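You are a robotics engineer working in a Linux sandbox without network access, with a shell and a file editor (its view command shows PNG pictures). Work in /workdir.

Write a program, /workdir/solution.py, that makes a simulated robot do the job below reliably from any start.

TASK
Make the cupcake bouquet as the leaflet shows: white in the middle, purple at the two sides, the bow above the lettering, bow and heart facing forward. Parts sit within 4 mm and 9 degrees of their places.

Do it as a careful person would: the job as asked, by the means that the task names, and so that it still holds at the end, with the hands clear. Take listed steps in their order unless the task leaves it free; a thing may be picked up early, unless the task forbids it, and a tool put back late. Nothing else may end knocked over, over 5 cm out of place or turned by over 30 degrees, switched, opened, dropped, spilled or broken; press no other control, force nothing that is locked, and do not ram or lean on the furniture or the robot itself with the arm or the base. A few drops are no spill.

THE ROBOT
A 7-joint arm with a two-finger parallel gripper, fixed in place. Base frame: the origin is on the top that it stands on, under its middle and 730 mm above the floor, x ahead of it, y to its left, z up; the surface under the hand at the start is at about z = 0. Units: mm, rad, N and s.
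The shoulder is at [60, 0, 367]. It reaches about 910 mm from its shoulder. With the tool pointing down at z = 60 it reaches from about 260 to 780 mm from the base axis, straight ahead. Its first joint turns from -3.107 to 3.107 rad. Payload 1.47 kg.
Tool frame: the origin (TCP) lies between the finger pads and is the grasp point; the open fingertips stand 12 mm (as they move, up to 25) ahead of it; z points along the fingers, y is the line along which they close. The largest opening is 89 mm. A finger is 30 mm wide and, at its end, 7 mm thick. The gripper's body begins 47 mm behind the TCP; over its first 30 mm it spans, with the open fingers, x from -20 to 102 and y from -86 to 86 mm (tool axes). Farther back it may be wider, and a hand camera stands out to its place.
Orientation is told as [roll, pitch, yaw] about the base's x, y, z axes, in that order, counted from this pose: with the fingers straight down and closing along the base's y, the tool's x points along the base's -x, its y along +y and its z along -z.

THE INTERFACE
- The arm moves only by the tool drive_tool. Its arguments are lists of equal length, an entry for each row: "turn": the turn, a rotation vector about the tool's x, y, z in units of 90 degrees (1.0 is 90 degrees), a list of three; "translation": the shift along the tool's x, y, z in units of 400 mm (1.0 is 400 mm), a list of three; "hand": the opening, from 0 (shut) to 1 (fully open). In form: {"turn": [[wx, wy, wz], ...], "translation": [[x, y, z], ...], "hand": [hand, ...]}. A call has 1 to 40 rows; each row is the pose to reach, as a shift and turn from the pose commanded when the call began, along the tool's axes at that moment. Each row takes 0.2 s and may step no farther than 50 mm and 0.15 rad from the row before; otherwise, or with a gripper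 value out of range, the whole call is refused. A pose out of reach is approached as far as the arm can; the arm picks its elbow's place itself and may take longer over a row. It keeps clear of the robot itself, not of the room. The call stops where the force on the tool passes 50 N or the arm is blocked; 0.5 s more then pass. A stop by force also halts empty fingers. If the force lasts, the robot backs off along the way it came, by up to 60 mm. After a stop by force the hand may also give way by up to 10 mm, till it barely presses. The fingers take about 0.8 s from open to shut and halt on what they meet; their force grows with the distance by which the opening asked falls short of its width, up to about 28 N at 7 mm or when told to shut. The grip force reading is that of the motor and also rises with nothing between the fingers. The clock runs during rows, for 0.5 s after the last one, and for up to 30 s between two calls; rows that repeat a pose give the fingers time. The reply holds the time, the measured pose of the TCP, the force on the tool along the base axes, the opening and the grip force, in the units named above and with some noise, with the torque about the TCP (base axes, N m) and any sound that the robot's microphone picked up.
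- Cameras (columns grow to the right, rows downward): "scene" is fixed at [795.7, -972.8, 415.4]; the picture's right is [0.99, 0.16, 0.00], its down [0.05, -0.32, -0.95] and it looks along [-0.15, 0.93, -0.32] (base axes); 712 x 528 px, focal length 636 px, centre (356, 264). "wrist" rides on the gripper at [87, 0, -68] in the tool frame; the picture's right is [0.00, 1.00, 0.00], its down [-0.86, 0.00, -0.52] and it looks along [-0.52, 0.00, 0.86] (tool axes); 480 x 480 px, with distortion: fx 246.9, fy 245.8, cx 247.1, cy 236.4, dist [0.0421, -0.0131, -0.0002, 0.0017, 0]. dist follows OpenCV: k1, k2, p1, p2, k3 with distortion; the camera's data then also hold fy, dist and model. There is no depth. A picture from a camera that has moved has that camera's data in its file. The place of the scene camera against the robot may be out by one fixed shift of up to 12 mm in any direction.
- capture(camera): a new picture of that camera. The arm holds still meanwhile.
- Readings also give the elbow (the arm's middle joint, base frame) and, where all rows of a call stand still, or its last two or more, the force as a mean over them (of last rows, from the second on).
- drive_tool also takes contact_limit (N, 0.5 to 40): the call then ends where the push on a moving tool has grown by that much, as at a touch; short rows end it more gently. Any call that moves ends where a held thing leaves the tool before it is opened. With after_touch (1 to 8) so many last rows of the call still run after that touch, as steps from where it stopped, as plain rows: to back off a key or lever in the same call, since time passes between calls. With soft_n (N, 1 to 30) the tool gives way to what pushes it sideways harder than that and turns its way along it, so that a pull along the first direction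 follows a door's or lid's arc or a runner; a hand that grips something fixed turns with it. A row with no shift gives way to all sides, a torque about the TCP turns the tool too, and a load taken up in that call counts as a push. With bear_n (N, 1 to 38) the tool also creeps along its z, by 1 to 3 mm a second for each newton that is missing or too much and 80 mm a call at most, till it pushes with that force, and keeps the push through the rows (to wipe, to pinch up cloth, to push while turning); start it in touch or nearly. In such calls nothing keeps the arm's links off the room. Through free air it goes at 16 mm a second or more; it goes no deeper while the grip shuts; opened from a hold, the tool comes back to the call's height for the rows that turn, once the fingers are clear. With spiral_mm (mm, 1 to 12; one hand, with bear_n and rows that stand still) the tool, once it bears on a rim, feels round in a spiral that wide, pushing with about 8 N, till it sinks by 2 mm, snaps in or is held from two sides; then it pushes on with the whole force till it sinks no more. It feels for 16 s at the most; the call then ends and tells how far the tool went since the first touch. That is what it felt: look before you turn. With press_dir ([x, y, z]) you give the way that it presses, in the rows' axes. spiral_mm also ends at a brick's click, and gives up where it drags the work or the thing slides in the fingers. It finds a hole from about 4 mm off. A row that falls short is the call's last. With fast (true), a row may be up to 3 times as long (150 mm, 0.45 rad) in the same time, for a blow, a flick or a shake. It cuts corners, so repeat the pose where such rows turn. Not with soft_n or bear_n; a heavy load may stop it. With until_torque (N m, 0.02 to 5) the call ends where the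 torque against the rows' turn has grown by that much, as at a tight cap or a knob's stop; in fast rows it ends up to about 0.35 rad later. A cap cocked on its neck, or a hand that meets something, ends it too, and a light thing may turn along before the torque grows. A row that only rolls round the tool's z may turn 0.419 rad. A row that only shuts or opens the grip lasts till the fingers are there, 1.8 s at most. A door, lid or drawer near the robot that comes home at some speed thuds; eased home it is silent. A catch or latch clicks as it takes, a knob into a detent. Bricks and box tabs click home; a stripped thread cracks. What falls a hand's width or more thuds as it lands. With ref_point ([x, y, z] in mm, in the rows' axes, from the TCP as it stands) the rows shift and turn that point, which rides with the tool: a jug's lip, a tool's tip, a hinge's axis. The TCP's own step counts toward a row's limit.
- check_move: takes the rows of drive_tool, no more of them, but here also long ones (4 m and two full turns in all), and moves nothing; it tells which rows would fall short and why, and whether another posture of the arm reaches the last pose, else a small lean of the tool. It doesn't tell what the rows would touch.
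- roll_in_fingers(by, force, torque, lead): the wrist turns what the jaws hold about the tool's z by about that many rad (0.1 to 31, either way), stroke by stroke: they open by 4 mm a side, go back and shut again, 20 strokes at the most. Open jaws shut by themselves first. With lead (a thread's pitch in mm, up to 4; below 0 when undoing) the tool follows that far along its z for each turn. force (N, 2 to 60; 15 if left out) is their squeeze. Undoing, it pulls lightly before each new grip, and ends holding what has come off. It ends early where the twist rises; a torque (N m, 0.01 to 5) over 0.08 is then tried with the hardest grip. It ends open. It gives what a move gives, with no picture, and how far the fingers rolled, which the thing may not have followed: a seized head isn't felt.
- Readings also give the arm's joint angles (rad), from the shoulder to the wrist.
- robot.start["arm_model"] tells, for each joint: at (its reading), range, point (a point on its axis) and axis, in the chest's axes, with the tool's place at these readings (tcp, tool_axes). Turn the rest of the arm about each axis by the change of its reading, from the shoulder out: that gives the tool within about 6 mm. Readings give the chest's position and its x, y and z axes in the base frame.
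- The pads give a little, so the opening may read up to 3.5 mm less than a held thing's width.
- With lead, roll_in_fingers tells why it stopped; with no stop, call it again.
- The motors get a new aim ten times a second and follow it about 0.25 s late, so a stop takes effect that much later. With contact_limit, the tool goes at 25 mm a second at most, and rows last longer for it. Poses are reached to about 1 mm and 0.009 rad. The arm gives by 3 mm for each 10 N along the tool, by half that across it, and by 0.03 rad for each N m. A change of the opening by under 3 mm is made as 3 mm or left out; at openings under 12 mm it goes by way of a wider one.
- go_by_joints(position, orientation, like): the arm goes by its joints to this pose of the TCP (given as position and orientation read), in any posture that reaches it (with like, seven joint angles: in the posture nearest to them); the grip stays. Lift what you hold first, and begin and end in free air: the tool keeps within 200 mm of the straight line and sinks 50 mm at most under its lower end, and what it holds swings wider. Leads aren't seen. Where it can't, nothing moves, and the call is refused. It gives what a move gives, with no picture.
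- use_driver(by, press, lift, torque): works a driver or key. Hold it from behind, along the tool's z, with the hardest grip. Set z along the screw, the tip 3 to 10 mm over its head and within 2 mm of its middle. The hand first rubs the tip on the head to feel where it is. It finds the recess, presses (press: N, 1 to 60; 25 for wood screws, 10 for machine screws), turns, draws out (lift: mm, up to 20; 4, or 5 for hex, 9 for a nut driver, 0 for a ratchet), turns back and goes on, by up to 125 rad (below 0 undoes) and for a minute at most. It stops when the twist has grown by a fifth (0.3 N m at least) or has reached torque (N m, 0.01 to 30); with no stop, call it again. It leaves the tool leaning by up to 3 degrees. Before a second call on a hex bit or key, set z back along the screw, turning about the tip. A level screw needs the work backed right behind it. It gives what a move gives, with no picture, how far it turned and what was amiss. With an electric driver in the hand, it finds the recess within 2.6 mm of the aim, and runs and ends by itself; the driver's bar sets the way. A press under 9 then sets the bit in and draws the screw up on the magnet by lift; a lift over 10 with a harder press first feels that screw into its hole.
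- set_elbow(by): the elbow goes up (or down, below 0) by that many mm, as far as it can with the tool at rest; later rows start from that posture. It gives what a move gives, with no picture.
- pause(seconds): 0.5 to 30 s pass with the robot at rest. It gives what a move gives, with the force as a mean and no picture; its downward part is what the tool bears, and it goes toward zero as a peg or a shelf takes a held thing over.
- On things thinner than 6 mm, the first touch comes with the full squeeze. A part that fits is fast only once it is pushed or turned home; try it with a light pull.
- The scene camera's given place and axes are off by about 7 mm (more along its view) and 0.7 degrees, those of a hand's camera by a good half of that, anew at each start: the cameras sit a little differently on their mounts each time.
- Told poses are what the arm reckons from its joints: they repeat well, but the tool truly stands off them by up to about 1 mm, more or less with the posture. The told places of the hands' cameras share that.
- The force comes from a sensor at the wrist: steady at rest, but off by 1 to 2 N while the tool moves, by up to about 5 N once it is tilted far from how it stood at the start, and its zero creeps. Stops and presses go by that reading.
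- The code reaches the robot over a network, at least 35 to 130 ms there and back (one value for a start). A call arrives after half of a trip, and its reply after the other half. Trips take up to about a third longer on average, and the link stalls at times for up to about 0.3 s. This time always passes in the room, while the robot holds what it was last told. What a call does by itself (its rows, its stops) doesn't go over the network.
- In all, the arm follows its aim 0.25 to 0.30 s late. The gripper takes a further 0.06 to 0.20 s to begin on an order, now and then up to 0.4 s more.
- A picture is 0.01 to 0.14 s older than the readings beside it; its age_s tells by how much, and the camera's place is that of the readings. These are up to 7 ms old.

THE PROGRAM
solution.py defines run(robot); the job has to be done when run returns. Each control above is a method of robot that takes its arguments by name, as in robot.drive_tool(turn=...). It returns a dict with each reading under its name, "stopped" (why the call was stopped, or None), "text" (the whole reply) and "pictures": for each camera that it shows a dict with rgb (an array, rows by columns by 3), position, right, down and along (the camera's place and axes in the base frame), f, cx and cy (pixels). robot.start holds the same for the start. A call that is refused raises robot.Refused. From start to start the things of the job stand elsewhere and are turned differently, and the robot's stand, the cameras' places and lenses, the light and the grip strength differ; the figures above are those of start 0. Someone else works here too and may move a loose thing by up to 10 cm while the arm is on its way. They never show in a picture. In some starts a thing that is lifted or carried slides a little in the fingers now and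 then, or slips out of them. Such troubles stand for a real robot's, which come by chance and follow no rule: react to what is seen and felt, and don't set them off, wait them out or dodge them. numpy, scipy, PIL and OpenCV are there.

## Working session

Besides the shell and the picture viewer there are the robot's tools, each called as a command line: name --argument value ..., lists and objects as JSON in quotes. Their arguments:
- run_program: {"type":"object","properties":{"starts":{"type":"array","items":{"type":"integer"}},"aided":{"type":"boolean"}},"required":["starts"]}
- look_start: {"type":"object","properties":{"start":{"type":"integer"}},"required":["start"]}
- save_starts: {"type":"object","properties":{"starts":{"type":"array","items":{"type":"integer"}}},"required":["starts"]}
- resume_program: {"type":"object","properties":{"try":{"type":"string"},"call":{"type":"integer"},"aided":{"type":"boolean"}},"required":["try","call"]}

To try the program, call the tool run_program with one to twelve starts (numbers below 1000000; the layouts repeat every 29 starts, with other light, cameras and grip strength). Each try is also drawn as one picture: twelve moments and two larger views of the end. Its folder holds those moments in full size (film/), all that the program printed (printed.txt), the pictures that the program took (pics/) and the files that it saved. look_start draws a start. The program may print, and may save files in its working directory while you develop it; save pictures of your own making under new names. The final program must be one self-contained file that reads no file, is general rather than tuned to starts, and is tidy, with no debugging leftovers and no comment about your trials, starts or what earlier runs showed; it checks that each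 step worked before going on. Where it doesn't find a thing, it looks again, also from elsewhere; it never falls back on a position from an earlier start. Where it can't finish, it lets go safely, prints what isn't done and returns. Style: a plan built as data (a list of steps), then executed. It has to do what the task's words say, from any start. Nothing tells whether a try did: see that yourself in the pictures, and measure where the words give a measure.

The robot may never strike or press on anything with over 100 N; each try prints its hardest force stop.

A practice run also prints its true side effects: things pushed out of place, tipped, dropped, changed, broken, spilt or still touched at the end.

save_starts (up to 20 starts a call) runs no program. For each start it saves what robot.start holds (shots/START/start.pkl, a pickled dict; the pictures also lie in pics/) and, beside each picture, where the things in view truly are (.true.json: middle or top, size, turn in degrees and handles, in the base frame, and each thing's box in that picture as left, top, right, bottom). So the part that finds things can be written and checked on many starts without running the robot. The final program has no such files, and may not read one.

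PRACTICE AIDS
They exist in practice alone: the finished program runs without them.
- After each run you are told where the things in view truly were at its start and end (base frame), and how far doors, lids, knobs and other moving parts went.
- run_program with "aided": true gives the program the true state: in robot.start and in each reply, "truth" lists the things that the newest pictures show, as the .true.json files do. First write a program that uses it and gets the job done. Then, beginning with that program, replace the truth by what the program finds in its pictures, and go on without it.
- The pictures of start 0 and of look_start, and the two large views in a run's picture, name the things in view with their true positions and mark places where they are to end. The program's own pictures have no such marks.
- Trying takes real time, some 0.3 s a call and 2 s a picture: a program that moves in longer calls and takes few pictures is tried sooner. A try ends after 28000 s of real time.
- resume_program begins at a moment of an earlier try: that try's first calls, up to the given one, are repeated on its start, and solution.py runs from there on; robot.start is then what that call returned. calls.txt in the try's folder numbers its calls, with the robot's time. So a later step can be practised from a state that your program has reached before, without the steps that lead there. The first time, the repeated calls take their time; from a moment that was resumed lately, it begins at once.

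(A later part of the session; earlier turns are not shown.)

```bash
cd /workdir && cat src/10_geometry.py src/30_shapes.py src/40_vision.py
```

```text
"""Builds the cupcake bouquet: seven stem cups, seven cupcakes, then the heart and the bow.

Everything is found with the wrist camera, by fitting shape models to the edges in its pictures.
Grips and paths are chosen with a model of the arm and of what stands on the table.
Lengths are in mm, angles in rad, forces in N.
"""
import contextlib
import copy
import functools
import heapq
import itertools
import math
from collections import Counter, namedtuple

import cv2
import numpy as np
from scipy.optimize import minimize
from scipy.spatial.transform import Rotation


# ---------------------------------------------------------------- poses (4 x 4 matrices)

X, Y, Z = np.eye(3)
DEG = math.pi / 180


def unit(v):
    v = np.asarray(v, float)
    return v / (np.linalg.norm(v, axis=-1, keepdims=True) + 1e-12)


def wrap(angle):
    return (angle + math.pi) % (2 * math.pi) - math.pi


def around(count):
    return np.arange(count) * 2 * math.pi / count


def about(axis, angle):
    """Rotation matrices about coordinate axis 0, 1 or 2."""
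    angle = np.asarray(angle, float)
    i, j = (axis + 1) % 3, (axis + 2) % 3
    m = np.zeros(angle.shape + (3, 3))
    m[..., axis, axis] = 1
    m[..., i, i] = m[..., j, j] = np.cos(angle)
    m[..., j, i] = np.sin(angle)
    m[..., i, j] = -m[..., j, i]
    return m


def pose(place=(0, 0, 0), axes=np.eye(3)):
    place = np.asarray(place, float)
    t = np.zeros(np.broadcast_shapes(place.shape[:-1], axes.shape[:-2]) + (4, 4))
    t[..., :3, :3], t[..., :3, 3], t[..., 3, 3] = axes, place, 1
    return t


def turn(axis, angle):
    return pose(axes=about(axis, angle))


def twist(vector):
    """The pose given by a shift and a rotation vector."""
    return pose(vector[:3], Rotation.from_rotvec(vector[3:6]).as_matrix())


def untwist(t):
    return np.r_[t[:3, 3], Rotation.from_matrix(t[:3, :3]).as_rotvec()]


def axes_along(z, x_hint):
    z = unit(z)
    x = unit(x_hint - z * (x_hint @ z))
    return np.c_[x, np.cross(z, x), z]


def apply(t, points):
    return np.asarray(points, float) @ t[:3, :3].T + t[:3, 3]


def angle_between(a, b):
    return math.acos(np.clip(unit(a) @ unit(b), -1, 1))


def apart(a, b):
    """Distance and angle between two poses."""
    step = untwist(inv(a) @ b)
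    return norm(step[:3]), norm(step[3:])


inv, norm = np.linalg.inv, np.linalg.norm


# ---------------------------------------------------------------- shapes, made of convex parts

DIRECTIONS = np.array([Z, -Z] + [about(2, a) @ about(1, b) @ Z for a in around(24) for b in around(24)[1:12]])
FAR = 45.0  # clearances above this are not told apart


class Part:
    """A convex piece of a thing. The outlines of traced parts are sought in the pictures.

    A part of the colour 'hollow' is the dark mouth of an opening and is seen from one side only.
    """

    def __init__(self, points, colour=None, traced=True, facing=None, layer=0):
        self.points, self.colour, self.facing, self.layer = points, colour, facing, layer
        self.traced = traced and colour is not None
        self.centre = (points.min(0) + points.max(0)) / 2
        self.radius = norm(points - self.centre, axis=1).max()
        self.support = (points @ DIRECTIONS.T).max(0)

    def moved(self, t):
        facing = None if self.facing is None else t[:3, :3] @ self.facing
        return Part(apply(t, self.points), self.colour, self.traced, facing, self.layer)


def lathe(*profile, sides=32):
    return np.array([(r * math.cos(a), r * math.sin(a), z) for r, z in profile for a in around(sides)])


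def block(xs, ys, zs):
    return np.array(list(itertools.product(xs, ys, zs)), float)


def slab(outline, thickness, side=1, bevel=0):
    outline = np.array(outline, float)
    face = outline - unit(outline - outline.mean(0)) * bevel
    return np.array([(side * x, y * s, z) for ring, y in ((outline, thickness / 2 - bevel), (face, thickness / 2))
                     for x, z in ring for s in (1, -1)])


class Kind:
    """A sort of thing. Its frame has the origin at its foot and z along its axis."""

    def __init__(self, name, parts, middle):
        self.name, self.parts, self.middle = name, parts, np.array([0, 0, middle], float)
        self.radius = max(norm(p.points - self.middle, axis=1).max() for p in parts)


class Thing:
    def __init__(self, kind, at):
        self.kind, self.pose = kind, at

    @property
    def middle(self):
        return apply(self.pose, self.kind.middle)

    @property
    def axis(self):
        return self.pose[:3, 2]

    @property
    def tilt(self):
        return angle_between(self.axis, Z)


def socket(azimuth, radius, height, tilt):
    """The frame of a socket's mouth on the pot, whose lettering faces -y."""
    return turn(2, (azimuth + 90) * DEG) @ pose((0, -radius, height), about(0, tilt * DEG))


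ROUND_SOCKETS = {'right': socket(0, 66.2, 99.9, 24), 'back right': socket(60, 66.2, 99.9, 24),
                 'back left': socket(120, 66.2, 99.9, 24), 'left': socket(180, 66.2, 99.9, 24),
                 'front left': socket(240, 66.2, 99.9, 24), 'front right': socket(300, 66.2, 99.9, 24),
                 'middle': socket(0, 0, 117.5, 0)}
SQUARE_SOCKETS = {'back': socket(90, 66.8, 96.9, 0), 'front': socket(270, 81.4, 92.3, 35)}
SOCKETS = {**ROUND_SOCKETS, **SQUARE_SOCKETS}


def pot_parts():
    parts = [Part(lathe((66, 0), (81, 62), (81, 69))),
             Part(lathe((74.7, 69.0), (56, 80), (38, 87), (19, 91.5), sides=64), 'olive', layer=-20)]
    for name, mouth in SOCKETS.items():
        if name in ROUND_SOCKETS:
            tube, hole = lathe((8.5, -24), (8.5, 0)), lathe((4.6, -2.7))
        else:
            tube, hole = block((-6.5, 6.5), (-6.5, 6.5), (-25, 0)), block((-3.25, 3.25), (-3.25, 3.25), [-2.2])
        parts += [Part(apply(mouth, tube), 'green', traced=False),
                  Part(apply(mouth, hole), 'hollow', facing=mouth[:3, 2])]
    return parts


def cupcake(colour):
    return Kind(colour + ' cupcake', [Part(lathe((17.5, 0), (24.4, 27), (23.4, 30)), 'golden'),
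                                      Part(lathe((23.2, 32.4), (23.6, 34.2), (21.6, 40), (12, 46)), colour)], 28)


@functools.cache
def as_seated(kind):
    """What shows of a part in its place: a cupcake's foot is hidden, and its foil case mirrors the cup."""
    if kind not in CUPCAKES:
        return kind
    case, cake = lathe((20.3, 11), (23.9, 25)), lathe((23.9, 25), (24.4, 27), (23.4, 30))
    return Kind(kind.name, [Part(case), Part(cake, 'golden'), kind.parts[1]], 28)


def shaft(length):
    return Part(block((-2.8, 2.8), (-2.8, 2.8), (0, length)), 'white')


HEART_LOBE = [(0, 92.6), (22.3, 115), (24.7, 122.6), (22.2, 129.6), (17.5, 133.1), (12.2, 134.6), (6.5, 132.4), (0, 127)]
BOW_WING = [(2.8, 74.5), (21.8, 65.6), (27, 70), (27.1, 88), (22.7, 90.8), (3.3, 82.4)]
BOW_KNOT = [(x, z) for x in (-5.2, 5.2) for z in (71.6, 83.4)]
BOW_TAIL = [(1.7, 73), (6.3, 54.5), (16.4, 55.1), (5.7, 73.4)]
SHEET = pose((0, -96, 0), about(0, 59 * DEG))
POSTS = [(x, y) for x in (-70, 0, 70, 140) for y in (-37, 37)] + [(-145, 37)]

POT = Kind('pot', pot_parts(), 80)
CUP = Kind('stem cup', [Part(lathe((4, 0), (4, 20)), 'green'), Part(lathe((24.8, 20.2), (25.1, 36.2)), 'green'),
                        Part(lathe((22.6, 36.2)), 'hollow', facing=Z)], 28.5)
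CUPCAKES = WHITE, PINK, PURPLE = cupcake('white'), cupcake('pink'), cupcake('purple')
HEART = Kind('heart', [shaft(94)] + [Part(slab(HEART_LOBE, 12, side), 'red') for side in (1, -1)], 120)
BOW = Kind('bow', [shaft(72), Part(slab(BOW_KNOT, 13.4, bevel=2.2), 'pink')]
           + [Part(points, 'pink') for side in (1, -1)
              for points in (slab(BOW_WING, 11.4, side, 2.2), slab(BOW_TAIL, 2.8, side))], 78)
PICKS = HEART, BOW
BULK = {CUP: [(6, 7), (28, 27)], HEART: [(5, 6), (30, 8), (55, 8), (80, 10), (115, 29)],  # balls: height, radius
        BOW: [(5, 6), (30, 8), (77, 31)], **{kind: [(14, 23), (28, 26)] for kind in CUPCAKES}}
RACK = Kind('rack', [Part(block((-170, 170), (-70, 70), (0, 8)), 'wood', layer=-200)]
            + [Part(lathe((10, 8), (10, 30), sides=12) + (x, y, 0), 'wood', traced=False) for x, y in POSTS], 8)
LEAFLET = Kind('leaflet', [Part(np.r_[apply(SHEET, block((-218, 218), (-4, 310), (0, 6))),
                                      block((-218, 218), [102], [0])], layer=-40)], 130)
FINGERS = Kind('fingers', [part for s in (1, -1) for part in (
    Part(block((-14.8, 14.8), (s * 44.4, s * 52), (-12, 12.1)), 'black'),
    Part(block((-20, 20), (s * 41, s * 65), (-28, -8)), layer=100))], 0)
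STAND = Thing(Kind('stand', [Part(points) for points in (
    block((-130, 141), (-126, 216), (85, 119)), lathe((112, 0), (112, 85)),
    lathe((64, 119), (52, 300)) + (60, 0, 0), lathe((80, 300), (80, 430)) + (60, 0, 0),
    lathe((32, 119), (32, 1500)) + (-100, 170, 0))], 200), np.eye(4))


def clearance(centres, radii, things):
    """The least gap between balls (..., k) and the table or any of the things."""
    radii = np.broadcast_to(radii, centres.shape[:-1]).ravel()
    flat = centres.reshape(-1, 3)
    gap = np.minimum(flat[:, 2] - radii, FAR)
    for thing in things:
        near = np.flatnonzero(norm(flat - thing.middle, axis=1) - radii - thing.kind.radius < gap)
        local = apply(inv(thing.pose), flat[near])
        for part in thing.kind.parts:
            close = norm(local - part.centre, axis=1) - radii[near] - part.radius < gap[near]
            if part.facing is None and close.any():
                i = near[close]
                gap[i] = np.minimum(gap[i], (local[close] @ DIRECTIONS.T - part.support).max(1) - radii[i])
    return gap.reshape(centres.shape[:-1]).min(-1)


# ---------------------------------------------------------------- pictures

COLOURS = {  # hue and its spread in degrees, then the saturations from which it counts at all and in full
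    'green': (138, 30, 0.12, 0.3), 'olive': (90, 22, 0.18, 0.3), 'leaf': (120, 45, 0.14, 0.26),
    'pink': (335, 20, 0.12, 0.3), 'red': (357, 13, 0.4, 0.58), 'purple': (272, 27, 0.12, 0.28),
    'wood': (35, 15, 0.28, 0.45), 'golden': (44, 24, 0.25, 0.62)}


def likeness(rgb, colour):
    """How well white-balanced pixels match a named colour, from 0 to 1."""
    pixels = np.ascontiguousarray(rgb, np.float32).reshape(1, -1, 3)
    hue, saturation, value = cv2.cvtColor(pixels, cv2.COLOR_RGB2HSV)[0].T.reshape((3,) + rgb.shape[:-1])
    if colour == 'white':
        return np.clip((0.33 - saturation) / 0.12, 0, 1) * np.clip((value - 55) / 30, 0, 1)
    if colour == 'black':
        return np.clip((0.4 - saturation) / 0.12, 0, 1) * np.clip((130 - value) / 70, 0, 1)
    centre, spread, low, high = COLOURS[colour]
    off = np.abs((hue - centre + 180) % 360 - 180)
    return (np.clip((spread - off) / 10 + 0.5, 0, 1) * np.clip((saturation - low) / (high - low), 0, 1)
            * np.clip(saturation * value / 5 - 1, 0, 1))


def camera_pose(picture):
    axes = np.c_[picture['right'], picture['down'], picture['along']]
    return pose(picture['position'], Rotation.from_matrix(axes).as_matrix())


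class Lens:
    """What holds for all pictures of the wrist camera: its mount, its colour cast and its errors."""

    def __init__(self, picture, mount):
        self.mount = mount
        self.focal = np.array([picture['f'], picture['fy']])
        self.centre = np.array([picture['cx'], picture['cy']])
        self.distortion = picture['dist']
        self.error = np.r_[np.zeros(6), -0.003, -0.5, -0.5]  # shift, turn, focal length, centre
        self.doubt = np.diag([3, 3, 4, 0.007, 0.007, 0.007, 0.003, 0.7, 0.7])
        pixels = cv2.blur(picture['rgb'].astype(np.float32), (5, 5))[:280].reshape(-1, 3) + 1
        tints = (pixels / pixels.mean(1, keepdims=True))[(pixels.max(1) < 250) & (pixels.min(1) > 0.7 * pixels.max(1))]
        shared = [(np.abs(tints[::20] - tint).max(1) < 0.02).sum() for tint in tints[::500]]
        self.cast = np.median(tints[np.abs(tints - tints[::500][np.argmax(shared)]).max(1) < 0.04], 0)  # the grey table

    def project(self, camera, points, error=None):
        """Pixels of points, far off the picture for those that are out of sight."""
        error = self.error if error is None else error
        axes = camera[:3, :3] @ cv2.Rodrigues(error[3:6])[0]
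        local = (points - apply(camera, error[:3])) @ axes
        depth = np.maximum(local[..., 2], np.hypot(local[..., 0], local[..., 1]) / 8 + 1e-6)
        x, y = local[..., 0] / depth, local[..., 1] / depth
        k1, k2, p1, p2, k3 = self.distortion
        r = np.minimum(x * x + y * y, 2.2)
        gain = 1 + r * (k1 + r * (k2 + r * k3))
        bent = np.stack([x * gain + 2 * p1 * x * y + p2 * (r + 2 * x * x),
                         y * gain + 2 * p2 * x * y + p1 * (r + 2 * y * y)], -1)
        return bent * self.focal * (1 + error[6]) + self.centre + error[7:9]


def gripper_shapes(opening):
    """Convex pieces, in tool axes, of what the wrist camera sees of the gripper."""
    half, tip = opening / 2, fingertip(opening)
    end = block((-15, 15), (half, half + 8), [tip])
    root = block((-15, 15), (half, half + 12), [tip - 40])
    joint = block((-16, 16), (half, half + 24), (tip - 38, tip - 62))
    knuckle = block((-16, 16), (half + 20, half + 46), (tip - 72, tip - 95))
    side = [np.r_[end, root], np.r_[joint, knuckle], np.r_[joint, block((-16, 16), (8, 30), [-50])]]
    return side + [points * (1, -1, 1) for points in side] + [block((-24, 26), (-75, 75), (-46, -68))]


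def sample(image, pixels, smooth=True):
    grid = pixels.astype(np.float32).reshape(len(pixels), -1, 2)
    found = cv2.remap(image, grid, None, cv2.INTER_LINEAR if smooth else cv2.INTER_NEAREST)
    return found.reshape(pixels.shape[:-1] + image.shape[2:])


class View:
    """One picture of the wrist camera; given the opening, the gripper is masked out."""

    def __init__(self, picture, lens, opening=None):
        self.lens, self.camera = lens, camera_pose(picture)
        self.eye = self.camera[:3, 3]
        self.tool = self.camera @ inv(lens.mount)
        self.rgb = cv2.GaussianBlur(picture['rgb'].astype(np.float32), (0, 0), 0.6) / lens.cast
        free = np.ones(self.rgb.shape[:2], np.uint8)
        for points in gripper_shapes(opening) if opening is not None else ():
            self.paint(free, apply(self.tool, points), 0)
        self.free = cv2.erode(free, np.ones((3, 3)), borderValue=0)

    def project(self, points, error=None):
        return self.lens.project(self.camera, points, error)

    def paint(self, canvas, points, value):
        """Paints as much of a convex piece as lies before the camera."""
        depth = (points - self.eye) @ self.camera[:3, 2] - 5
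        front, back = depth > 0, depth <= 0
        share = depth[front, None] / (depth[front, None] - depth[back])
        cuts = points[front, None] + (points[back] - points[front, None]) * share[..., None]
        if front.any():
            pixels = self.project(np.r_[points[front], cuts.reshape(-1, 3)])
            cv2.fillConvexPoly(canvas, cv2.convexHull(np.round(pixels * 16).astype(np.int32)), value, shift=4)

    def shows(self, point):
        return bool(sample(self.free, self.project(point[None]), smooth=False)[0])

    def without(self, things):
        """The same view with these things masked out."""
        view = copy.copy(self)
        view.free = self.free.copy()
        for thing in things:
            for part in thing.kind.parts:
                self.paint(view.free, apply(thing.pose, part.points), 0)
        view.free = cv2.erode(view.free, np.ones((5, 5)))
        return view

    def layers(self, thing, others):
        """Which part each pixel shows: 0 if unknown, 1 for the background, 2 + i for part i of the thing."""
        sight = thing.middle - self.eye
        stack = []
        for other in [thing] + others:
            line = other.middle - self.eye
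            if angle_between(sight, line) > 1.3 * (thing.kind.radius / norm(sight) + other.kind.radius / norm(line)):
                continue
            rank, top = 0, Z if other.tilt < 50 * DEG else -other.axis * np.sign(other.axis @ line)
            for i, part in enumerate(other.kind.parts):
                centre = apply(other.pose, part.centre)
                if part.facing is None:
                    rank = other.middle[2] + (centre - other.middle) @ top - 0.3 * norm(centre - self.eye) + part.layer
                elif unit(self.eye - centre) @ other.pose[:3, :3] @ part.facing < 0.1 + 2.5 / part.radius:
                    continue
                stack.append((rank, 2 + i if other is thing else 0, apply(other.pose, part.points)))
        canvas, begun = np.ones_like(self.free), False
        for _, label, points in sorted(stack, key=lambda entry: entry[0]):
            begun = begun or label > 0
            if begun:
                self.paint(canvas, points, label)
        return canvas * self.free


# ---------------------------------------------------------------- fitting shapes to pictures

Edges = namedtuple('Edges', 'view points normals pixels found')


def outline(view, thing, part):
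    """Points along a part's outline, in the thing's frame, with their outward directions in the picture."""
    pixels = view.project(apply(thing.pose, part.points))
    ring = cv2.convexHull(pixels.astype(np.float32), returnPoints=False)[:, 0]
    after = np.roll(ring, -1)
    sides = pixels[after] - pixels[ring]
    ends = np.r_[0, np.cumsum(norm(sides, axis=1) + 1e-9)]
    count = int(np.clip(ends[-1] / 3, 14, 70))
    side, share = np.divmod(np.interp((np.arange(count) + 0.5) / count * ends[-1], ends, np.arange(len(ends))), 1)
    side, share = side.astype(int), share[:, None]
    points = part.points[ring[side]] * (1 - share) + part.points[after[side]] * share
    return points, unit(sides[side, ::-1] * (1, -1))


def edge_strength(profiles, colour):
    """How much each place on colour profiles, running outward in half pixels, looks like a part's edge."""
    slope = profiles[:, 5:-3] - profiles[:, 3:-5]
    if colour == 'hollow':
        return np.maximum(slope[..., 1], 0) * likeness(profiles[:, 6:-2], 'green') * 2
    match, contrast = likeness(profiles, colour), norm(slope, axis=2)
    if colour in COLOURS:
        tint = np.cos(COLOURS[colour][0] * DEG - around(3))
        contrast = np.maximum(0.3 * contrast - slope @ tint, 0.2 * contrast)
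    return contrast * np.maximum(match[:, :-8] - match[:, 8:] * (0.85 if colour == 'white' else 1), 0)


def find_edges(view, thing, others, reach):
    """Seeks the visible outline of a thing up to `reach` mm from where its pose puts it."""
    canvas = view.layers(thing, others)
    colours = np.array(['unknown', 'background'] + [str(part.colour) for part in thing.kind.parts])
    span = max(2.0, reach * view.lens.focal[0] / norm(thing.middle - view.eye))
    steps = np.arange(-round(2 * span) - 4, round(2 * span) + 5) / 2
    rows = [(np.zeros((0, 3)), np.zeros((0, 2)), np.zeros((0, 2)), np.zeros(0, bool))]
    for i, part in enumerate(thing.kind.parts):
        if not part.traced:
            continue
        points, normals = outline(view, thing, part)
        pixels = view.project(apply(thing.pose, points))
        inside, outside = (sample(canvas, pixels + normals * s, smooth=False) for s in (-1.0, 2.5))
        own = (inside == 2 + i) | ((inside == 3 + i) & (colours[inside] == 'hollow'))
        seen = own & (outside > 0) & (colours[outside] != part.colour) & (colours[outside] != 'hollow')
        if part.colour == 'hollow':
            seen &= outside > 1  # a rim thinner than this is not resolved
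        if not seen.any():
            continue
        points, normals, pixels = points[seen], normals[seen], pixels[seen]
        strength = edge_strength(sample(view.rgb, pixels[:, None] + normals[:, None] * steps[:, None]), part.colour)
        before, peak, after = strength[:, :-2], strength[:, 1:-1], strength[:, 2:]
        worth = np.sqrt(peak) * (peak >= before) * (peak >= after) * (peak > 1.5) / (1 + (steps[5:-5] / span) ** 2)
        best = np.arange(len(points)), worth.argmax(1)
        offset = steps[5:-5][best[1]] + (after - before)[best] / np.maximum(4 * (2 * peak - before - after)[best], 1e-3)
        found = worth[best] > 0
        rows.append((points, normals, pixels + normals * (offset * found)[:, None], found))
    return Edges(view, *(np.concatenate(column) for column in zip(*rows)))


def misses(edges, at, error=None):
    """How many pixels the edges that were found lie off the outline of a thing at the given pose."""
    return np.concatenate([((e.view.project(apply(at, e.points), error) - e.pixels) * e.normals).sum(1)[e.found]
                           for e in edges] + [np.zeros(0)])


def fit(thing, views, others, spread, reach, frame=None, calibrate=False):
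    """The thing, moved so that its outlines lie on the edges in the views.

    `spread` tells how far it may be off, as a shift and a turn in its own axes or those of `frame`.
    With `calibrate`, the errors of the lens are estimated along with it.
    """
    if not views:
        return thing
    lens = views[0].lens
    pivot = pose(thing.kind.middle, np.eye(3) if frame is None else (inv(thing.pose) @ frame)[:3, :3])
    state, error = np.zeros(15 if calibrate else 6), lens.error
    certainty = np.eye(len(state))

    def placed(x):
        return thing.pose @ pivot @ twist(x[:6] * spread) @ inv(pivot)

    def residuals(x):
        return misses(edges, placed(x), error + lens.doubt @ x[6:] if calibrate else None)

    for _ in range(14):
        edges = [find_edges(view, Thing(thing.kind, placed(state)), others, reach) for view in views]
        miss = residuals(state)
        if len(miss) < 8:
            break
        slopes = np.stack([(residuals(state + 0.01 * step) - miss) * 100 for step in np.eye(len(state))], 1)
        change, left = np.zeros(len(state)), miss
        for _ in range(5):
            noise = max(0.4, 0.15 * reach, 1.5 * np.median(np.abs(left)))
            weighted = slopes.T / (4 * (noise ** 2 + left ** 2))
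            certainty = weighted @ slopes + np.eye(len(state))
            change = -np.linalg.solve(certainty, weighted @ miss + state)
            left = miss + slopes @ change
        state = state + change
        if calibrate:
            lens.error = error + lens.doubt @ state[6:]
        moved = np.abs(left - miss).mean()
        if moved < 0.05 and reach < 2:
            break
        reach *= 0.85 if moved > 1 else 0.5
    if calibrate:
        lens.doubt = lens.doubt @ np.linalg.cholesky(inv(certainty)[6:, 6:])
    return Thing(thing.kind, placed(state))


def coverage(thing, views, others):
    """From 0 to 1, how well a thing's visible surface shows each of its colours, and that surface in mm2."""
    matched, area = Counter(), Counter()
    for view in views:
        pixel = (norm(thing.middle - view.eye) / view.lens.focal[0]) ** 2
        canvas = view.layers(thing, others)
        inner = np.flatnonzero(cv2.erode(canvas, np.ones((3, 3))) > 1)
        labels, pixels = canvas.ravel()[inner], view.rgb.reshape(-1, 3)[inner]
        for label in np.unique(labels):
            colour = thing.kind.parts[label - 2].colour
            if colour:
                colour = colour.replace('hollow', 'green')
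                match = likeness(pixels[labels == label], colour)
                matched[colour] += match.sum() * pixel
                area[colour] += len(match) * pixel
    if not area:
        return 0, 0
    shares = [(matched[colour] + 1) / (area[colour] + 5) for colour in area]
    return np.exp(np.average(np.log(shares), weights=np.sqrt(list(area.values())))), sum(area.values())


def support(thing, views, others):
    """The share of a thing's visible outline that lies on edges in the views."""
    hits = sought = 0
    for view in views:
        edges = find_edges(view, thing, others, 2)
        tolerance = 0.8 * max(1, view.lens.focal[0] / norm(thing.middle - view.eye))
        hits += np.exp(-0.5 * (misses([edges], thing.pose) / tolerance) ** 2).sum()
        sought += len(edges.found)
    return hits / (sought + 3)


def evidence(thing, views, others):
    """From 0 to 1, how well the views bear out that the thing is there."""
    return support(thing, views, others) * coverage(thing, views, others)[0]


def lens_from_fingers(pictures, mount):
    """A lens corrected so that the fully open fingers show where they really are."""
    trials = []
    for picture in pictures:
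        lens = Lens(pictures[0], mount)
        view = View(picture, lens)
        fingers = fit(Thing(FINGERS, view.tool), [view], [], (0.2, 0.2, 0.3, 0.003, 0.003, 0.003), 12, calibrate=True)
        trials.append((support(fingers, [view], []), lens))
    return max(trials, key=lambda trial: trial[0])[1]
```

```bash
cd /workdir && cat src/50_search.py; cat dev/brief.sh dev/log.sh dev/tr.py dev/h7.py dev/wrap.py; dev/brief.sh 044_start43 170 80
```

```text
# ---------------------------------------------------------------- finding things on the table

CELL = 5.0
GRID = np.stack(np.meshgrid(np.arange(-500, 1060, CELL), np.arange(-1060, 860, CELL)), -1)

DRAWINGS = [(-132, 187, 1), (5, 192, 0.7), (138, 190, 0.6), (-134, 48, 0.35), (3, 57, 1), (138, 72, 1)]  # x, y, darkness
Pattern = namedtuple('Pattern', 'colour size places')
FOIL_CASE = Pattern('golden', 60, [(0, 0, 12)])
PATTERNS = {  # the patches of colour by which each kind shows up from above
    POT: [Pattern('leaf', 150, [(0, 0, 85)])],
    LEAFLET: [Pattern('leaf', 70, [apply(SHEET, (x, y, 0)) for x, y, darkness in DRAWINGS if darkness > 0.65])],
    RACK: [Pattern('wood', 110, [(x, y, 8) for x in (-135, -45, 45, 135) for y in (-35, 35)])],
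    HEART: [Pattern('red', 35, [(0, 0, z)]) for z in (128, 10)],
    BOW: [Pattern('pink', 35, [(0, 0, z)]) for z in (88, 10)],
    PINK: [Pattern('pink', 50, [(0, 0, 36)]), FOIL_CASE],
    PURPLE: [Pattern('purple', 50, [(0, 0, 36)]), FOIL_CASE],
    WHITE: [FOIL_CASE, Pattern('white', 50, [(0, 0, 42)])],
    CUP: [Pattern('green', 50, [(0, 0, 28)])]}

RESTS = {  # the ways a part may stand or lie, the usual ones first: tilt in degrees, height of its middle
    CUP: [(0, 33), (45, 27), (90, 27), (135, 25), (180, 9)],
    HEART: [(0, 128), (90, 8)],
    BOW: [(0, 86), (90, 8)],
    **{kind: [(0, 30), (76, 24), (108, 24), (180, 20), (150, 21)] for kind in CUPCAKES}}
FLOORS = {CUP: (0, 10), HEART: (8, 8), BOW: (8, 8), **{kind: (0, 4) for kind in CUPCAKES}}  # on table, tray or rack

LOOSE = np.array([8, 8, 8, 0.25, 0.25, 0.25])
UPRIGHT = np.array([3, 3, 2, 0.004, 0.004, 0.05])
FLAT = np.array([15, 15, 0.5, 0.002, 0.002, 0.2])
SURE, LIKELY, FAINT = 0.6, 0.35, 0.24  # scores of evidence


def consensus(views, colour, height):
    """For each cell of the grid, the share of the views that show the colour at this height."""
    coarse = cv2.resize(GRID, None, fx=0.25, fy=0.25, interpolation=cv2.INTER_AREA)
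    points = np.dstack([coarse, np.full(coarse.shape[:2], height)])
    total, count = np.zeros((2,) + GRID.shape[:2], np.float32)
    for view in views:
        pixels = cv2.resize(view.project(points), GRID.shape[1::-1])
        seen = sample(view.free, pixels, smooth=False) > 0
        if seen.any():
            total[seen] += likeness(sample(view.rgb, pixels)[seen], colour)
            count += seen
    return total / np.maximum(count, 2)


def candidates(kind, views, known, count, floor=0):
    """Poses where the views hint at a thing of this kind, on the table or on a higher floor; the strongest first."""
    for colour, size, places in PATTERNS[kind]:
        under = POT if floor else None if colour == 'golden' else RACK
        rest = [view.without([thing for thing in known if thing.kind is not under]) for view in views]
        disc = cv2.getStructuringElement(cv2.MORPH_ELLIPSE, (2 * round(size / CELL) + 1,) * 2)
        patches = {}
        for z in {round(place[2], -1) for place in places}:
            smooth = cv2.GaussianBlur(consensus(rest, colour, floor + z), (0, 0), size / CELL / 4)
            patches[z] = cv2.morphologyEx(smooth, cv2.MORPH_TOPHAT, disc)
        best, yaws = np.zeros((2,) + GRID.shape[:2], np.float32)
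        for yaw in around(72 if len(places) > 1 else 1):
            shifts = -np.round(np.array(places) @ about(2, yaw).T / CELL).astype(int)
            score = np.mean([np.roll(patches[round(p[2], -1)], s[:2], (1, 0)) for p, s in zip(places, shifts)], 0)
            yaws[score > best] = yaw
            best = np.maximum(best, score)
        peaks = (best == cv2.dilate(best, np.ones((7, 7)))) & (best > 0.02) & (norm(GRID - SHOULDER[:2], axis=2) < 1000)
        for i in np.argsort(-best[peaks])[:count]:
            yield pose(np.r_[GRID[peaks][i], 0], about(2, yaws[peaks][i]))


def best_fit(starts, views, others, spread, reach, frame=None):
    fits = [fit(start, views, others, spread, reach, frame) for start in starts]
    return max(((thing, evidence(thing, views, others)) for thing in fits), key=lambda pair: pair[1])


def lowest(thing):
    return min(apply(thing.pose, part.points)[:, 2].min() for part in thing.kind.parts)


def resting(kind, middle, yaw, tilt):
    return Thing(kind, pose(middle, about(2, yaw) @ about(0, tilt * DEG)) @ pose(-kind.middle))


def fallen(kind, place, views):
    """Guesses at a pick that lies or leans near a place: its head shows by its colour, its stick as a bright line."""
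    def shown(images, blur, points):
        return sum(np.sqrt(sample(cv2.GaussianBlur(image * view.free, (0, 0), blur), view.project(points)))
                   for image, view in zip(images, views))

    colours = [likeness(view.rgb, kind.parts[1].colour) for view in views]
    lines = [cv2.morphologyEx(view.rgb.min(2), cv2.MORPH_TOPHAT, np.ones((13, 13))) for view in views]
    spots = place + block(range(-40, 41, 4), range(-40, 41, 4), range(0, 130, 4))
    head = spots[shown(colours, 8, spots).argmax()]
    axes = (about(2, around(120))[:, None] @ about(0, np.arange(20, 130, 3) * DEG) @ Z).reshape(-1, 3)
    sticks = head - axes[:, None] * np.linspace(28, kind.middle[2], 12)[:, None]
    flat = pose(head, axes_along(axes[shown(lines, 1.5, sticks).sum(1).argmax()], Z))
    return [Thing(kind, flat @ turn(2, roll) @ pose(-kind.middle)) for roll in around(12)[:6]]


def settle(kind, place, views, others, floor=0):
    """The way a part stands or lies near a place that suits the views best, with its score."""
    best = None, 0
    for tilt, height in RESTS[kind]:
        middle = np.r_[place[:2], floor + height]
        seeing = sorted((view for view in views if view.shows(middle)), key=lambda view: norm(view.eye - middle))[:4]
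        if not seeing:
            continue
        if kind in PICKS:
            starts = fallen(kind, middle, seeing) if tilt else [resting(kind, middle, yaw, 0) for yaw in around(16)[:8]]
        elif tilt % 180:
            starts = [resting(kind, middle, yaw, tilt) for yaw in around(8)]
        else:
            starts = [resting(kind, middle + shift, 0, tilt) for shift in [0, *lathe((10, 0), sides=6)]]
        colours = np.array([coverage(start, seeing, others)[0] for start in starts])
        for i in np.argsort(-colours)[:4]:
            if colours[i] > 0.25 and best[1] < SURE + (0.15 if tilt else 0):
                thing = fit(starts[i], seeing, others, LOOSE, 10)
                odd = np.interp(thing.tilt / DEG, (10, 30, 80, 130), (0, 0.03, 0.03, 0.15))
                score = evidence(thing, seeing, others) - odd
                if -6 < lowest(thing) - floor < 30 and score > best[1]:
                    best = thing, score
        if best[1] > SURE:
            break
    return best


def orient_pot(pot, views, others):
    """Fits a pot of unknown yaw. Its round sockets repeat every 60 degrees, so all six turns are compared."""
    pot, _ = best_fit([Thing(pot.kind, pot.pose @ turn(2, yaw)) for yaw in around(24)[:4]], views, others, FLAT, 12)
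    turned = [Thing(pot.kind, pot.pose @ turn(2, yaw)) for yaw in around(6)]
    return best_fit([max(turned, key=lambda thing: evidence(thing, views, others))], views, others, FLAT, 4)


def leaflet_misfit(at, views):
    """How the darkness over the sheet differs from that of its drawings: from 0 for a match to 1 for none."""
    x, y = np.meshgrid(np.arange(-200, 201, 8.0), np.arange(8, 260, 8.0))
    drawn = sum(darkness * (np.hypot((x - cx) / 45, (y - cy) / 40) < 1) for cx, cy, darkness in DRAWINGS)
    points = apply(at @ SHEET, np.dstack([x, y, 0 * x]))
    agreement, weight = 0, 0.3
    for view in views:
        pixels = view.project(points)
        seen = sample(view.free, pixels, smooth=False) > 0
        if seen.mean() > 0.3 and unit(view.eye - points.mean((0, 1))) @ (at @ SHEET)[:3, 2] > 0.2:
            share = seen.mean() - 0.3
            agreement += share * np.corrcoef(drawn[seen], -sample(view.rgb, pixels).min(2)[seen] + 1e-3 * x[seen])[0, 1]
            weight += share
    return 1 - agreement / weight


def find_leaflet(views, known):
    def placed(at, x):
        return at @ pose((x[0], x[1], 0), about(2, x[2] / 200))

    best = None, 0.65
    for at in candidates(LEAFLET, views, known, 6):
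        result = minimize(lambda x: leaflet_misfit(placed(at, x), views), np.zeros(3), method='Nelder-Mead',
                          options=dict(initial_simplex=np.r_[np.eye(3) * 25, np.zeros((1, 3))] - 6, xatol=1, fatol=0.01))
        if result.fun < best[1]:
            best = Thing(LEAFLET, placed(at, result.x)), result.fun
    return best[0]


def find_fixture(kind, views, known, shape=None):
    """The pot or the rack, or None."""
    best = None, FAINT if kind is POT else LIKELY
    for at in candidates(kind, views, known, 3):
        start = Thing(shape or kind, at)
        seeing = [view for view in views if view.shows(start.middle)]
        if seeing:
            found = orient_pot(start, seeing, known) if kind is POT else best_fit([start], seeing, known, FLAT, 40)
            best = max(best, found, key=lambda pair: pair[1])
        if best[1] > SURE:
            break
    return best[0]


def find_parts(kind, count, views, known):
    """Up to `count` loose parts of a kind."""
    sure, likely = [], []
    for at in candidates(kind, views, known, count + 5) if count else ():
        if len(sure) < count and all(norm((at[:3, 3] - thing.middle)[:2]) > 25 for thing in sure):
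            thing, score = settle(kind, at[:3, 3], views, known + sure)
            if score > LIKELY and all(norm(thing.middle - other.middle) > 25 for other in sure):
                sure.append(thing) if score > SURE else likely.append((score, thing))
    for _, thing in sorted(likely, key=lambda pair: -pair[0]):
        if len(sure) < count and all(norm(thing.middle - other.middle) > 25 for other in sure):
            sure.append(thing)
    return sure
#!/bin/sh
grep -E "RAISED|STOP|REFUSED|Error|File|dev drop|grip cost|sight.*->|insert .*->|put_down|find_missing|gauge " runs/$1/dev.txt | grep -v "take .*RAISED\|approach .*RAISED\|insert .*RAISED\|attempt.*Lost\|resists" | sed -e 's/the force on the tool changed by as much as was asked; the commanded pose now lies on the row.s line, as far along as the tool got/TOUCH/' -e 's/execute.attempt.//' | cut -c1-${2:-150} | head -${3:-50}; cat runs/$1/printed.txt
#!/bin/sh
# compact log of one run from a pattern on
awk "/$2/{f=1} f" runs/$1/dev.txt | sed -e 's/the force on the tool changed by as much as was asked; the commanded pose now lies on the row.s line, as far along as the tool got/TOUCH/' -e 's/execute.attempt.//' | grep -v "measure_held.*-> V\|locate_seat.*-> T\|update \[\|approach.*-> \[\|take.*-> None\|attempt.*-> None\|^ *\[<pot" | cut -c1-${4:-170} | head -${3:-60}
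from env import *
# truth of things near a place over a range of calls:  tr.py RUN name x y radius first last
L=pickle.load(open('runs/'+sys.argv[1]+'/log.pkl','rb')); name=sys.argv[2]; c=np.array(sys.argv[3:5],float); R=float(sys.argv[5]); last=None
for i in range(int(sys.argv[6]),min(len(L),int(sys.argv[7])+1)):
    n,k,d=L[i]
    if not isinstance(d,dict): print(i,n,d[:80]); continue
    ts=[(np.round(t['centre']).astype(int).tolist(),round(t.get('tilt',0))) for t in d.get('truth',[]) if name in t['name'] and norm(np.array(t['centre'][:2])-c)<R]
    print(i,n[:7],d.get('tag','')[-32:],round(d.get('time_s',0),1),np.round(d['position']).astype(int) if 'position' in d else '',d.get('opening',''),d.get('grip_force',''),ts if ts!=last else '"'); last=ts
from env import *
# overlays from several runs: h7.py "[('run',call),...]" half k
ims=[]; names=[]; C={}
for run,i in eval(sys.argv[1]):
    G=C.setdefault(run,None) or job_views('runs/'+run); C[run]=G
    v=G(i); T=table_of(v.world); th=[t for t in T.things() if t is not STAND and t.kind is not LEAFLET and unit(t.middle-v.eye)@v.camera[:3,2]>.6]
    if v.world['held']: th.append(Thing(KINDS[v.world['held'][0]],v.tool@v.world['held'][1]))
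    ims.append(draw(v,th,c=apply(v.tool,(0,0,40)),half=int(sys.argv[2]),k=float(sys.argv[3]),edges=False,gain=1.1)); names.append(f'{run} {i}')
sheet(ims,3,'v/s.png',1,names)


# ======== dev wrapper
import pickle as _pk, time as _time, sys as _sys, traceback as _tb
_LOG=open('dev.txt','w',buffering=1)
np.set_printoptions(precision=2,suppress=True,linewidth=170)
class Rec:
    def __init__(s,r):
        s._r=r; s.Refused=r.Refused; s.start=r.start; s.log=[('start',{},s._strip(r.start))]; s.pics=1
    def _strip(s,d):
        return {k:({c:{a:b for a,b in p.items() if a!='rgb'} for c,p in v.items()} if k=='pictures' else v) for k,v in d.items()}
    def __getattr__(s,n):
        def f(**k):
            tag='/'.join(x.name for x in _tb.extract_stack()[:-1] if x.filename==_tb.extract_stack()[-1].filename and x.name not in('run','_run','g','picture','look','drive','<module>'))
            try: d=getattr(s._r,n)(**k)
            except s.Refused as e:
                s.log.append((n,k,str(e))); print(len(s.log)-1,'REFUSED',tag,str(e)[:200],np.round(k.get('position',0)),np.round(k.get('like',0),2),file=_LOG); raise
            e=s._strip(d); e['tag']=tag
            J=_JOB[0] if _JOB else None
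            if n=='capture' and J:
                s.pics+=1; T=J.table
                e['world']=dict(error=J.lens.error.copy() if J.lens else None,cast=J.lens.cast if J.lens else None,things=[(t.kind.name,t.pose.copy()) for t in [T.pot,T.rack,T.leaflet]+T.loose if t],done=[globals().get("_FULL",PLAN).index(x) for x in T.done],held=(J.held.kind.name,J.held.pose.copy()) if J.held else None)
            s.log.append((n,k,e))
            if d.get('stopped') or d.get('sound'): print(len(s.log)-1,'STOP',tag,d.get('stopped'),d.get('sound'),d.get('force'),file=_LOG)
            return d
        return f
_JOB=[]; _REC=[]
def _fmt(x):
    if isinstance(x,Thing): return f'<{x.kind.name} {x.middle.round(1)} t{angle_between(x.axis,Z)/DEG:.1f}>'
    if isinstance(x,Step): return f'{x.kind.name}@{x.socket}'
    if isinstance(x,Kind): return x.name
    if isinstance(x,(float,np.floating)): return f'{x:.2f}'
    if isinstance(x,(list,tuple)): return '['+' '.join(_fmt(y) for y in x[:8])+']'
    if isinstance(x,np.ndarray): return str(x) if x.size<8 else 'T'+str(x[:3,3].round(1)) if x.shape==(4,4) else 'A'
    if isinstance(x,View): return 'V'
    return str(x)[:60]
def _trace(cls,name):
    f=getattr(cls,name,None)
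    if f is None: return
    def g(s,*a,**k):
        t0=_time.process_time()
        try: r=f(s,*a,**k)
        except Exception as e:
            print(f'c{len(_REC[0].log)-1} p{_REC[0].pics-1}',name,_fmt(a),'RAISED',repr(e),file=_LOG); raise
        print(f'c{len(_REC[0].log)-1} p{_REC[0].pics-1}',name,_fmt(a),'->',_fmt(r),f'({_time.process_time()-t0:.1f}s)',file=_LOG)
        if name=='update': print('    ',_fmt([s.pot,s.rack,s.leaflet]),' '.join(_fmt(t) for t in s.loose),'MISSING' if s.missing(*a[1:]) else '',[k.name for k in s.missing(*a[1:])],file=_LOG)
        return r
    setattr(cls,name,g)
for _n in 'begin attempt approach sight take measure_held insert check_seat put_down find_missing inspect_pot locate_seat review gauge_pick'.split(): _trace(Job,_n)
_trace(Table,'update')
_i0=Job.__init__
def _i(s,r): _i0(s,r); _JOB.append(s)
Job.__init__=_i
_run=run
def run(robot):
    r=Rec(robot); _REC.append(r); t0=_time.time()
    try: _run(r)
    except Exception: _tb.print_exc(file=_LOG); raise
    finally:
        _pk.dump(r.log,open('log.pkl','wb')); print('real',round(_time.time()-t0),'cpu',round(_time.process_time()),'calls',len(r.log),'pics',r.pics,file=_LOG)
c26 p12 find_missing [pot] -> None (0.0s)
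   grip cost 2.2 w 50 open 66 lean 15 [ 0.66  1.16  0.06  0.83 -0.25  1.36 -0.83]
c35 p16 sight [<stem cup [595.2 360.2  28.5] t2.3> [V]] RAISED Lost('the stem cup is not where it was')
c41 p19 find_missing [stem cup [595.19 360.21  28.46]] -> None (1.3s)
   grip cost 2.2 w 50 open 66 lean 15 [-0.08  0.63 -0.03  1.78  0.39  0.8   1.09]
c44 p20 sight [<stem cup [625.8   8.   37.5] t0.1> [V]] -> 0.71 (0.1s)
c47 p21 sight [<stem cup [625.7   7.9  37.9] t0.4> [V V]] -> 0.62 (0.2s)
c62 p25 insert [stem cup@right] -> True (0.2s)
   grip cost 2.4 w 50 open 66 lean -0 [ 0.1   0.68  0.02  1.68 -0.04  0.78 -0.3 ]
c66 p27 sight [<stem cup [651.6  71.8  38. ] t0.0> [V]] -> 0.69 (0.1s)
c69 p28 sight [<stem cup [651.6  71.7  38.1] t0.1> [V V]] -> 0.66 (0.2s)
c84 p32 insert [stem cup@back right] -> True (0.2s)
   grip cost 1.7 w 50 open 66 lean -0 [ 0.08  1.09  0.    0.92 -0.05  1.25 -0.7 ]
c88 p34 sight [<stem cup [719.8  43.7  37.9] t0.1> [V]] -> 0.74 (0.1s)
c91 p35 sight [<stem cup [720.   43.7  38.1] t0.1> [V V]] -> 0.73 (0.2s)
c106 p39 insert [stem cup@back left] -> True (0.2s)
   grip cost 1.8 w 50 open 66 lean -0 [ 0.28  0.82 -0.07  1.43  0.03  0.91  0.5 ]
c110 p41 sight [<stem cup [677.8 136.8  37.9] t0.0> [V]] -> 0.68 (0.1s)
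c113 p42 sight [<stem cup [677.8 136.8  38. ] t0.1> [V V]] -> 0.59 (2.7s)
c128 p46 insert [stem cup@left] -> True (0.3s)
   grip cost 2.2 w 50 open 66 lean 15 [0.05 1.14 0.01 0.87 0.23 1.19 1.56]
c132 p48 sight [<stem cup [746.5 110.6  37.2] t0.1> [V]] -> 0.63 (0.1s)
c135 p49 sight [<stem cup [746.6 110.4  37.6] t0.4> [V V]] -> 0.60 (0.2s)
c152 p53 insert [stem cup@front left] -> True (0.3s)
c159 p57 sight [<stem cup [677.  328.9  23.2] t45.1> [V V V]] -> 0.89 (0.1s)
   grip cost 4.9 w 50 open 66 lean 45 [ 0.53  1.12 -0.06  0.93  0.06  1.1   0.83]
c162 p58 sight [<stem cup [677.1 328.9  23.1] t45.0> [V V V V]] -> 0.89 (0.1s)
c165 p59 sight [<stem cup [677.1 329.   22.7] t44.4> [V V V V V]] -> 0.85 (0.2s)
c180 p63 insert [stem cup@front right] -> True (0.6s)
c188 p67 sight [<stem cup [654.1 -55.6  22.8] t45.0> [V V V]] -> 0.87 (0.1s)
   grip cost 5.1 w 50 open 66 lean -30 [-0.12  0.61 -0.04  1.95  0.6   0.46  2.42]
c191 p68 sight [<stem cup [654.1 -55.5  22.8] t45.0> [V V V V]] -> 0.88 (0.1s)
c194 p69 sight [<stem cup [654.1 -55.3  22.5] t44.5> [V V V V V]] -> 0.88 (0.1s)
c211 p73 insert [stem cup@middle] -> True (0.9s)
   grip cost 4.6 w 48 open 64 lean -0 [-0.27  0.37 -0.02  2.25 -0.07  0.57  0.83]
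c216 p75 sight [<purple cupcake [ 493.2 -138.5   27.9] t12.8> [V]] -> 0.53 (0.3s)
   grip cost 4.6 w 48 open 64 lean -0 [-0.42  0.4  -0.    2.2   0.35  0.65  0.63]
c219 p76 sight [<purple cupcake [ 492.9 -138.7   27.6] t6.9> [V V]] -> 0.57 (0.7s)
c222 p77 sight [<purple cupcake [ 493.  -138.3   27.2] t0.1> [V V V]] -> 0.57 (1.6s)
228 STOP fetch/take/withdraw/slide stopped in row 5: the held thing left the tool; the commanded pose is now the measured one None [0.2, -0.1, 0.3]
c229 p78 measure_held [] RAISED Lost('the purple cupcake is not where it was')
c237 p81 find_missing [purple cupcake [ 492.93 -137.34   77.56]] -> None (7.7s)
c245 p84 sight [<purple cupcake [ 538.7 -121.1   21.7] t75.0> [V V V]] -> 0.59 (3.3s)
   grip cost 6.0 w 48 open 64 lean -45 [-0.21  0.98 -0.02  1.24 -0.02  1.45 -0.17]
c249 p85 sight [<purple cupcake [ 538.8 -121.1   21.5] t75.3> [V V V V]] -> 0.60 (3.9s)
c252 p86 sight [<purple cupcake [ 539.1 -120.7   21.4] t78.0> [V V V V V]] -> 0.60 (0.4s)
c264 p88 measure_held [] RAISED Lost('the purple cupcake is not where it was')
c264 p88 put_down [[T[471.2 203.8   0. ]]] RAISED Lost('the purple cupcake is not where it was')
c322 p115 find_missing [purple cupcake [471.87 203.92  97.55]] -> None (8.0s)
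   grip cost 5.8 w 48 open 64 lean 15 [-1.09  0.4  -0.06  2.19  0.29  0.77  0.1 ]
c327 p116 sight [<purple cupcake [ 272.2 -364.3   27.6] t0.1> [V]] -> 0.66 (0.1s)
c330 p117 sight [<purple cupcake [ 272.3 -363.6   26.8] t0.2> [V V]] -> 0.67 (0.2s)
c346 p121 insert [purple cupcake@right] -> True (1.1s)
   grip cost 5.4 w 48 open 64 lean 15 [-0.66  0.19 -0.08  2.49  0.03  0.75 -0.03]
c350 p123 sight [<pink cupcake [ 286.9 -203.9   31.8] t0.1> [V]] -> 0.68 (0.1s)
c353 p124 sight [<pink cupcake [ 286.2 -203.5   30.8] t0.1> [V V]] -> 0.64 (0.2s)
c370 p128 insert [pink cupcake@back left] -> True (1.1s)
   grip cost 6.0 w 48 open 64 lean 15 [-1.99  0.03  0.53  2.72  0.09  0.63  0.3 ]
c374 p130 sight [<pink cupcake [ 103.9 -258.3   31.7] t0.0> [V]] -> 0.69 (0.1s)
c377 p131 sight [<pink cupcake [ 103.9 -257.7   30.9] t0.0> [V V]] -> 0.66 (0.2s)
c393 p135 insert [pink cupcake@back right] -> True (1.1s)
   grip cost 7.2 w 48 open 64 lean 15 [-1.18 -0.11 -0.16  2.89  0.36  0.55  0.36]
c397 p137 sight [<pink cupcake [ 155.6 -212.3   31.8] t0.1> [V]] -> 0.78 (0.1s)
c400 p138 sight [<pink cupcake [ 155.8 -212.5   31.9] t0.2> [V V]] -> 0.74 (0.2s)
c417 p142 insert [pink cupcake@front left] -> True (1.7s)
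   grip cost 3.8 w 48 open 64 lean 15 [-0.43 -0.1  -0.31  2.9   0.37  0.52  0.76]
c422 p144 sight [<pink cupcake [ 262.1 -120.8   31.8] t0.1> [V]] -> 0.66 (0.1s)
c425 p145 sight [<pink cupcake [ 261.9 -119.1   30.2] t0.1> [V V]] -> 0.61 (0.3s)
c438 p147 put_down [[T[471.2 203.8   0. ]]] -> None (0.5s)
   grip cost 10.8 w 48 open 64 lean 30 [ 0.48  0.83 -0.    1.47 -0.02  1.36 -0.03]
c441 p148 sight [<pink cupcake [471.9 203.1  27.3] t0.0> [V]] -> 0.67 (0.1s)
c444 p149 sight [<pink cupcake [471.8 203.3  26.4] t6.3> [V V]] -> 0.64 (0.1s)
458 STOP insert/lower_into/slide stopped in row 10: TOUCH None [0.0, 0.5, -0.3]
c461 p153 insert [pink cupcake@front right] -> True (0.8s)
   grip cost 6.9 w 48 open 64 lean 15 [-0.39 -0.05 -0.61  2.8   0.17  0.66 -0.1 ]
c466 p155 sight [<white cupcake [ 208.5 -166.7   31.8] t0.1> [V]] -> 0.71 (0.1s)
c469 p156 sight [<white cupcake [ 208.3 -166.4   31.6] t0.1> [V V]] -> 0.56 (1.5s)
c485 p160 insert [white cupcake@middle] -> True (1.2s)
c536 p185 find_missing [purple cupcake] -> None (6.1s)
c536 p185 attempt [purple cupcake@left] RAISED Trouble('no purple cupcake was found')
Stopped because no purple cupcake was found. Not done: purple cupcake (left), heart (back), bow (front).
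```

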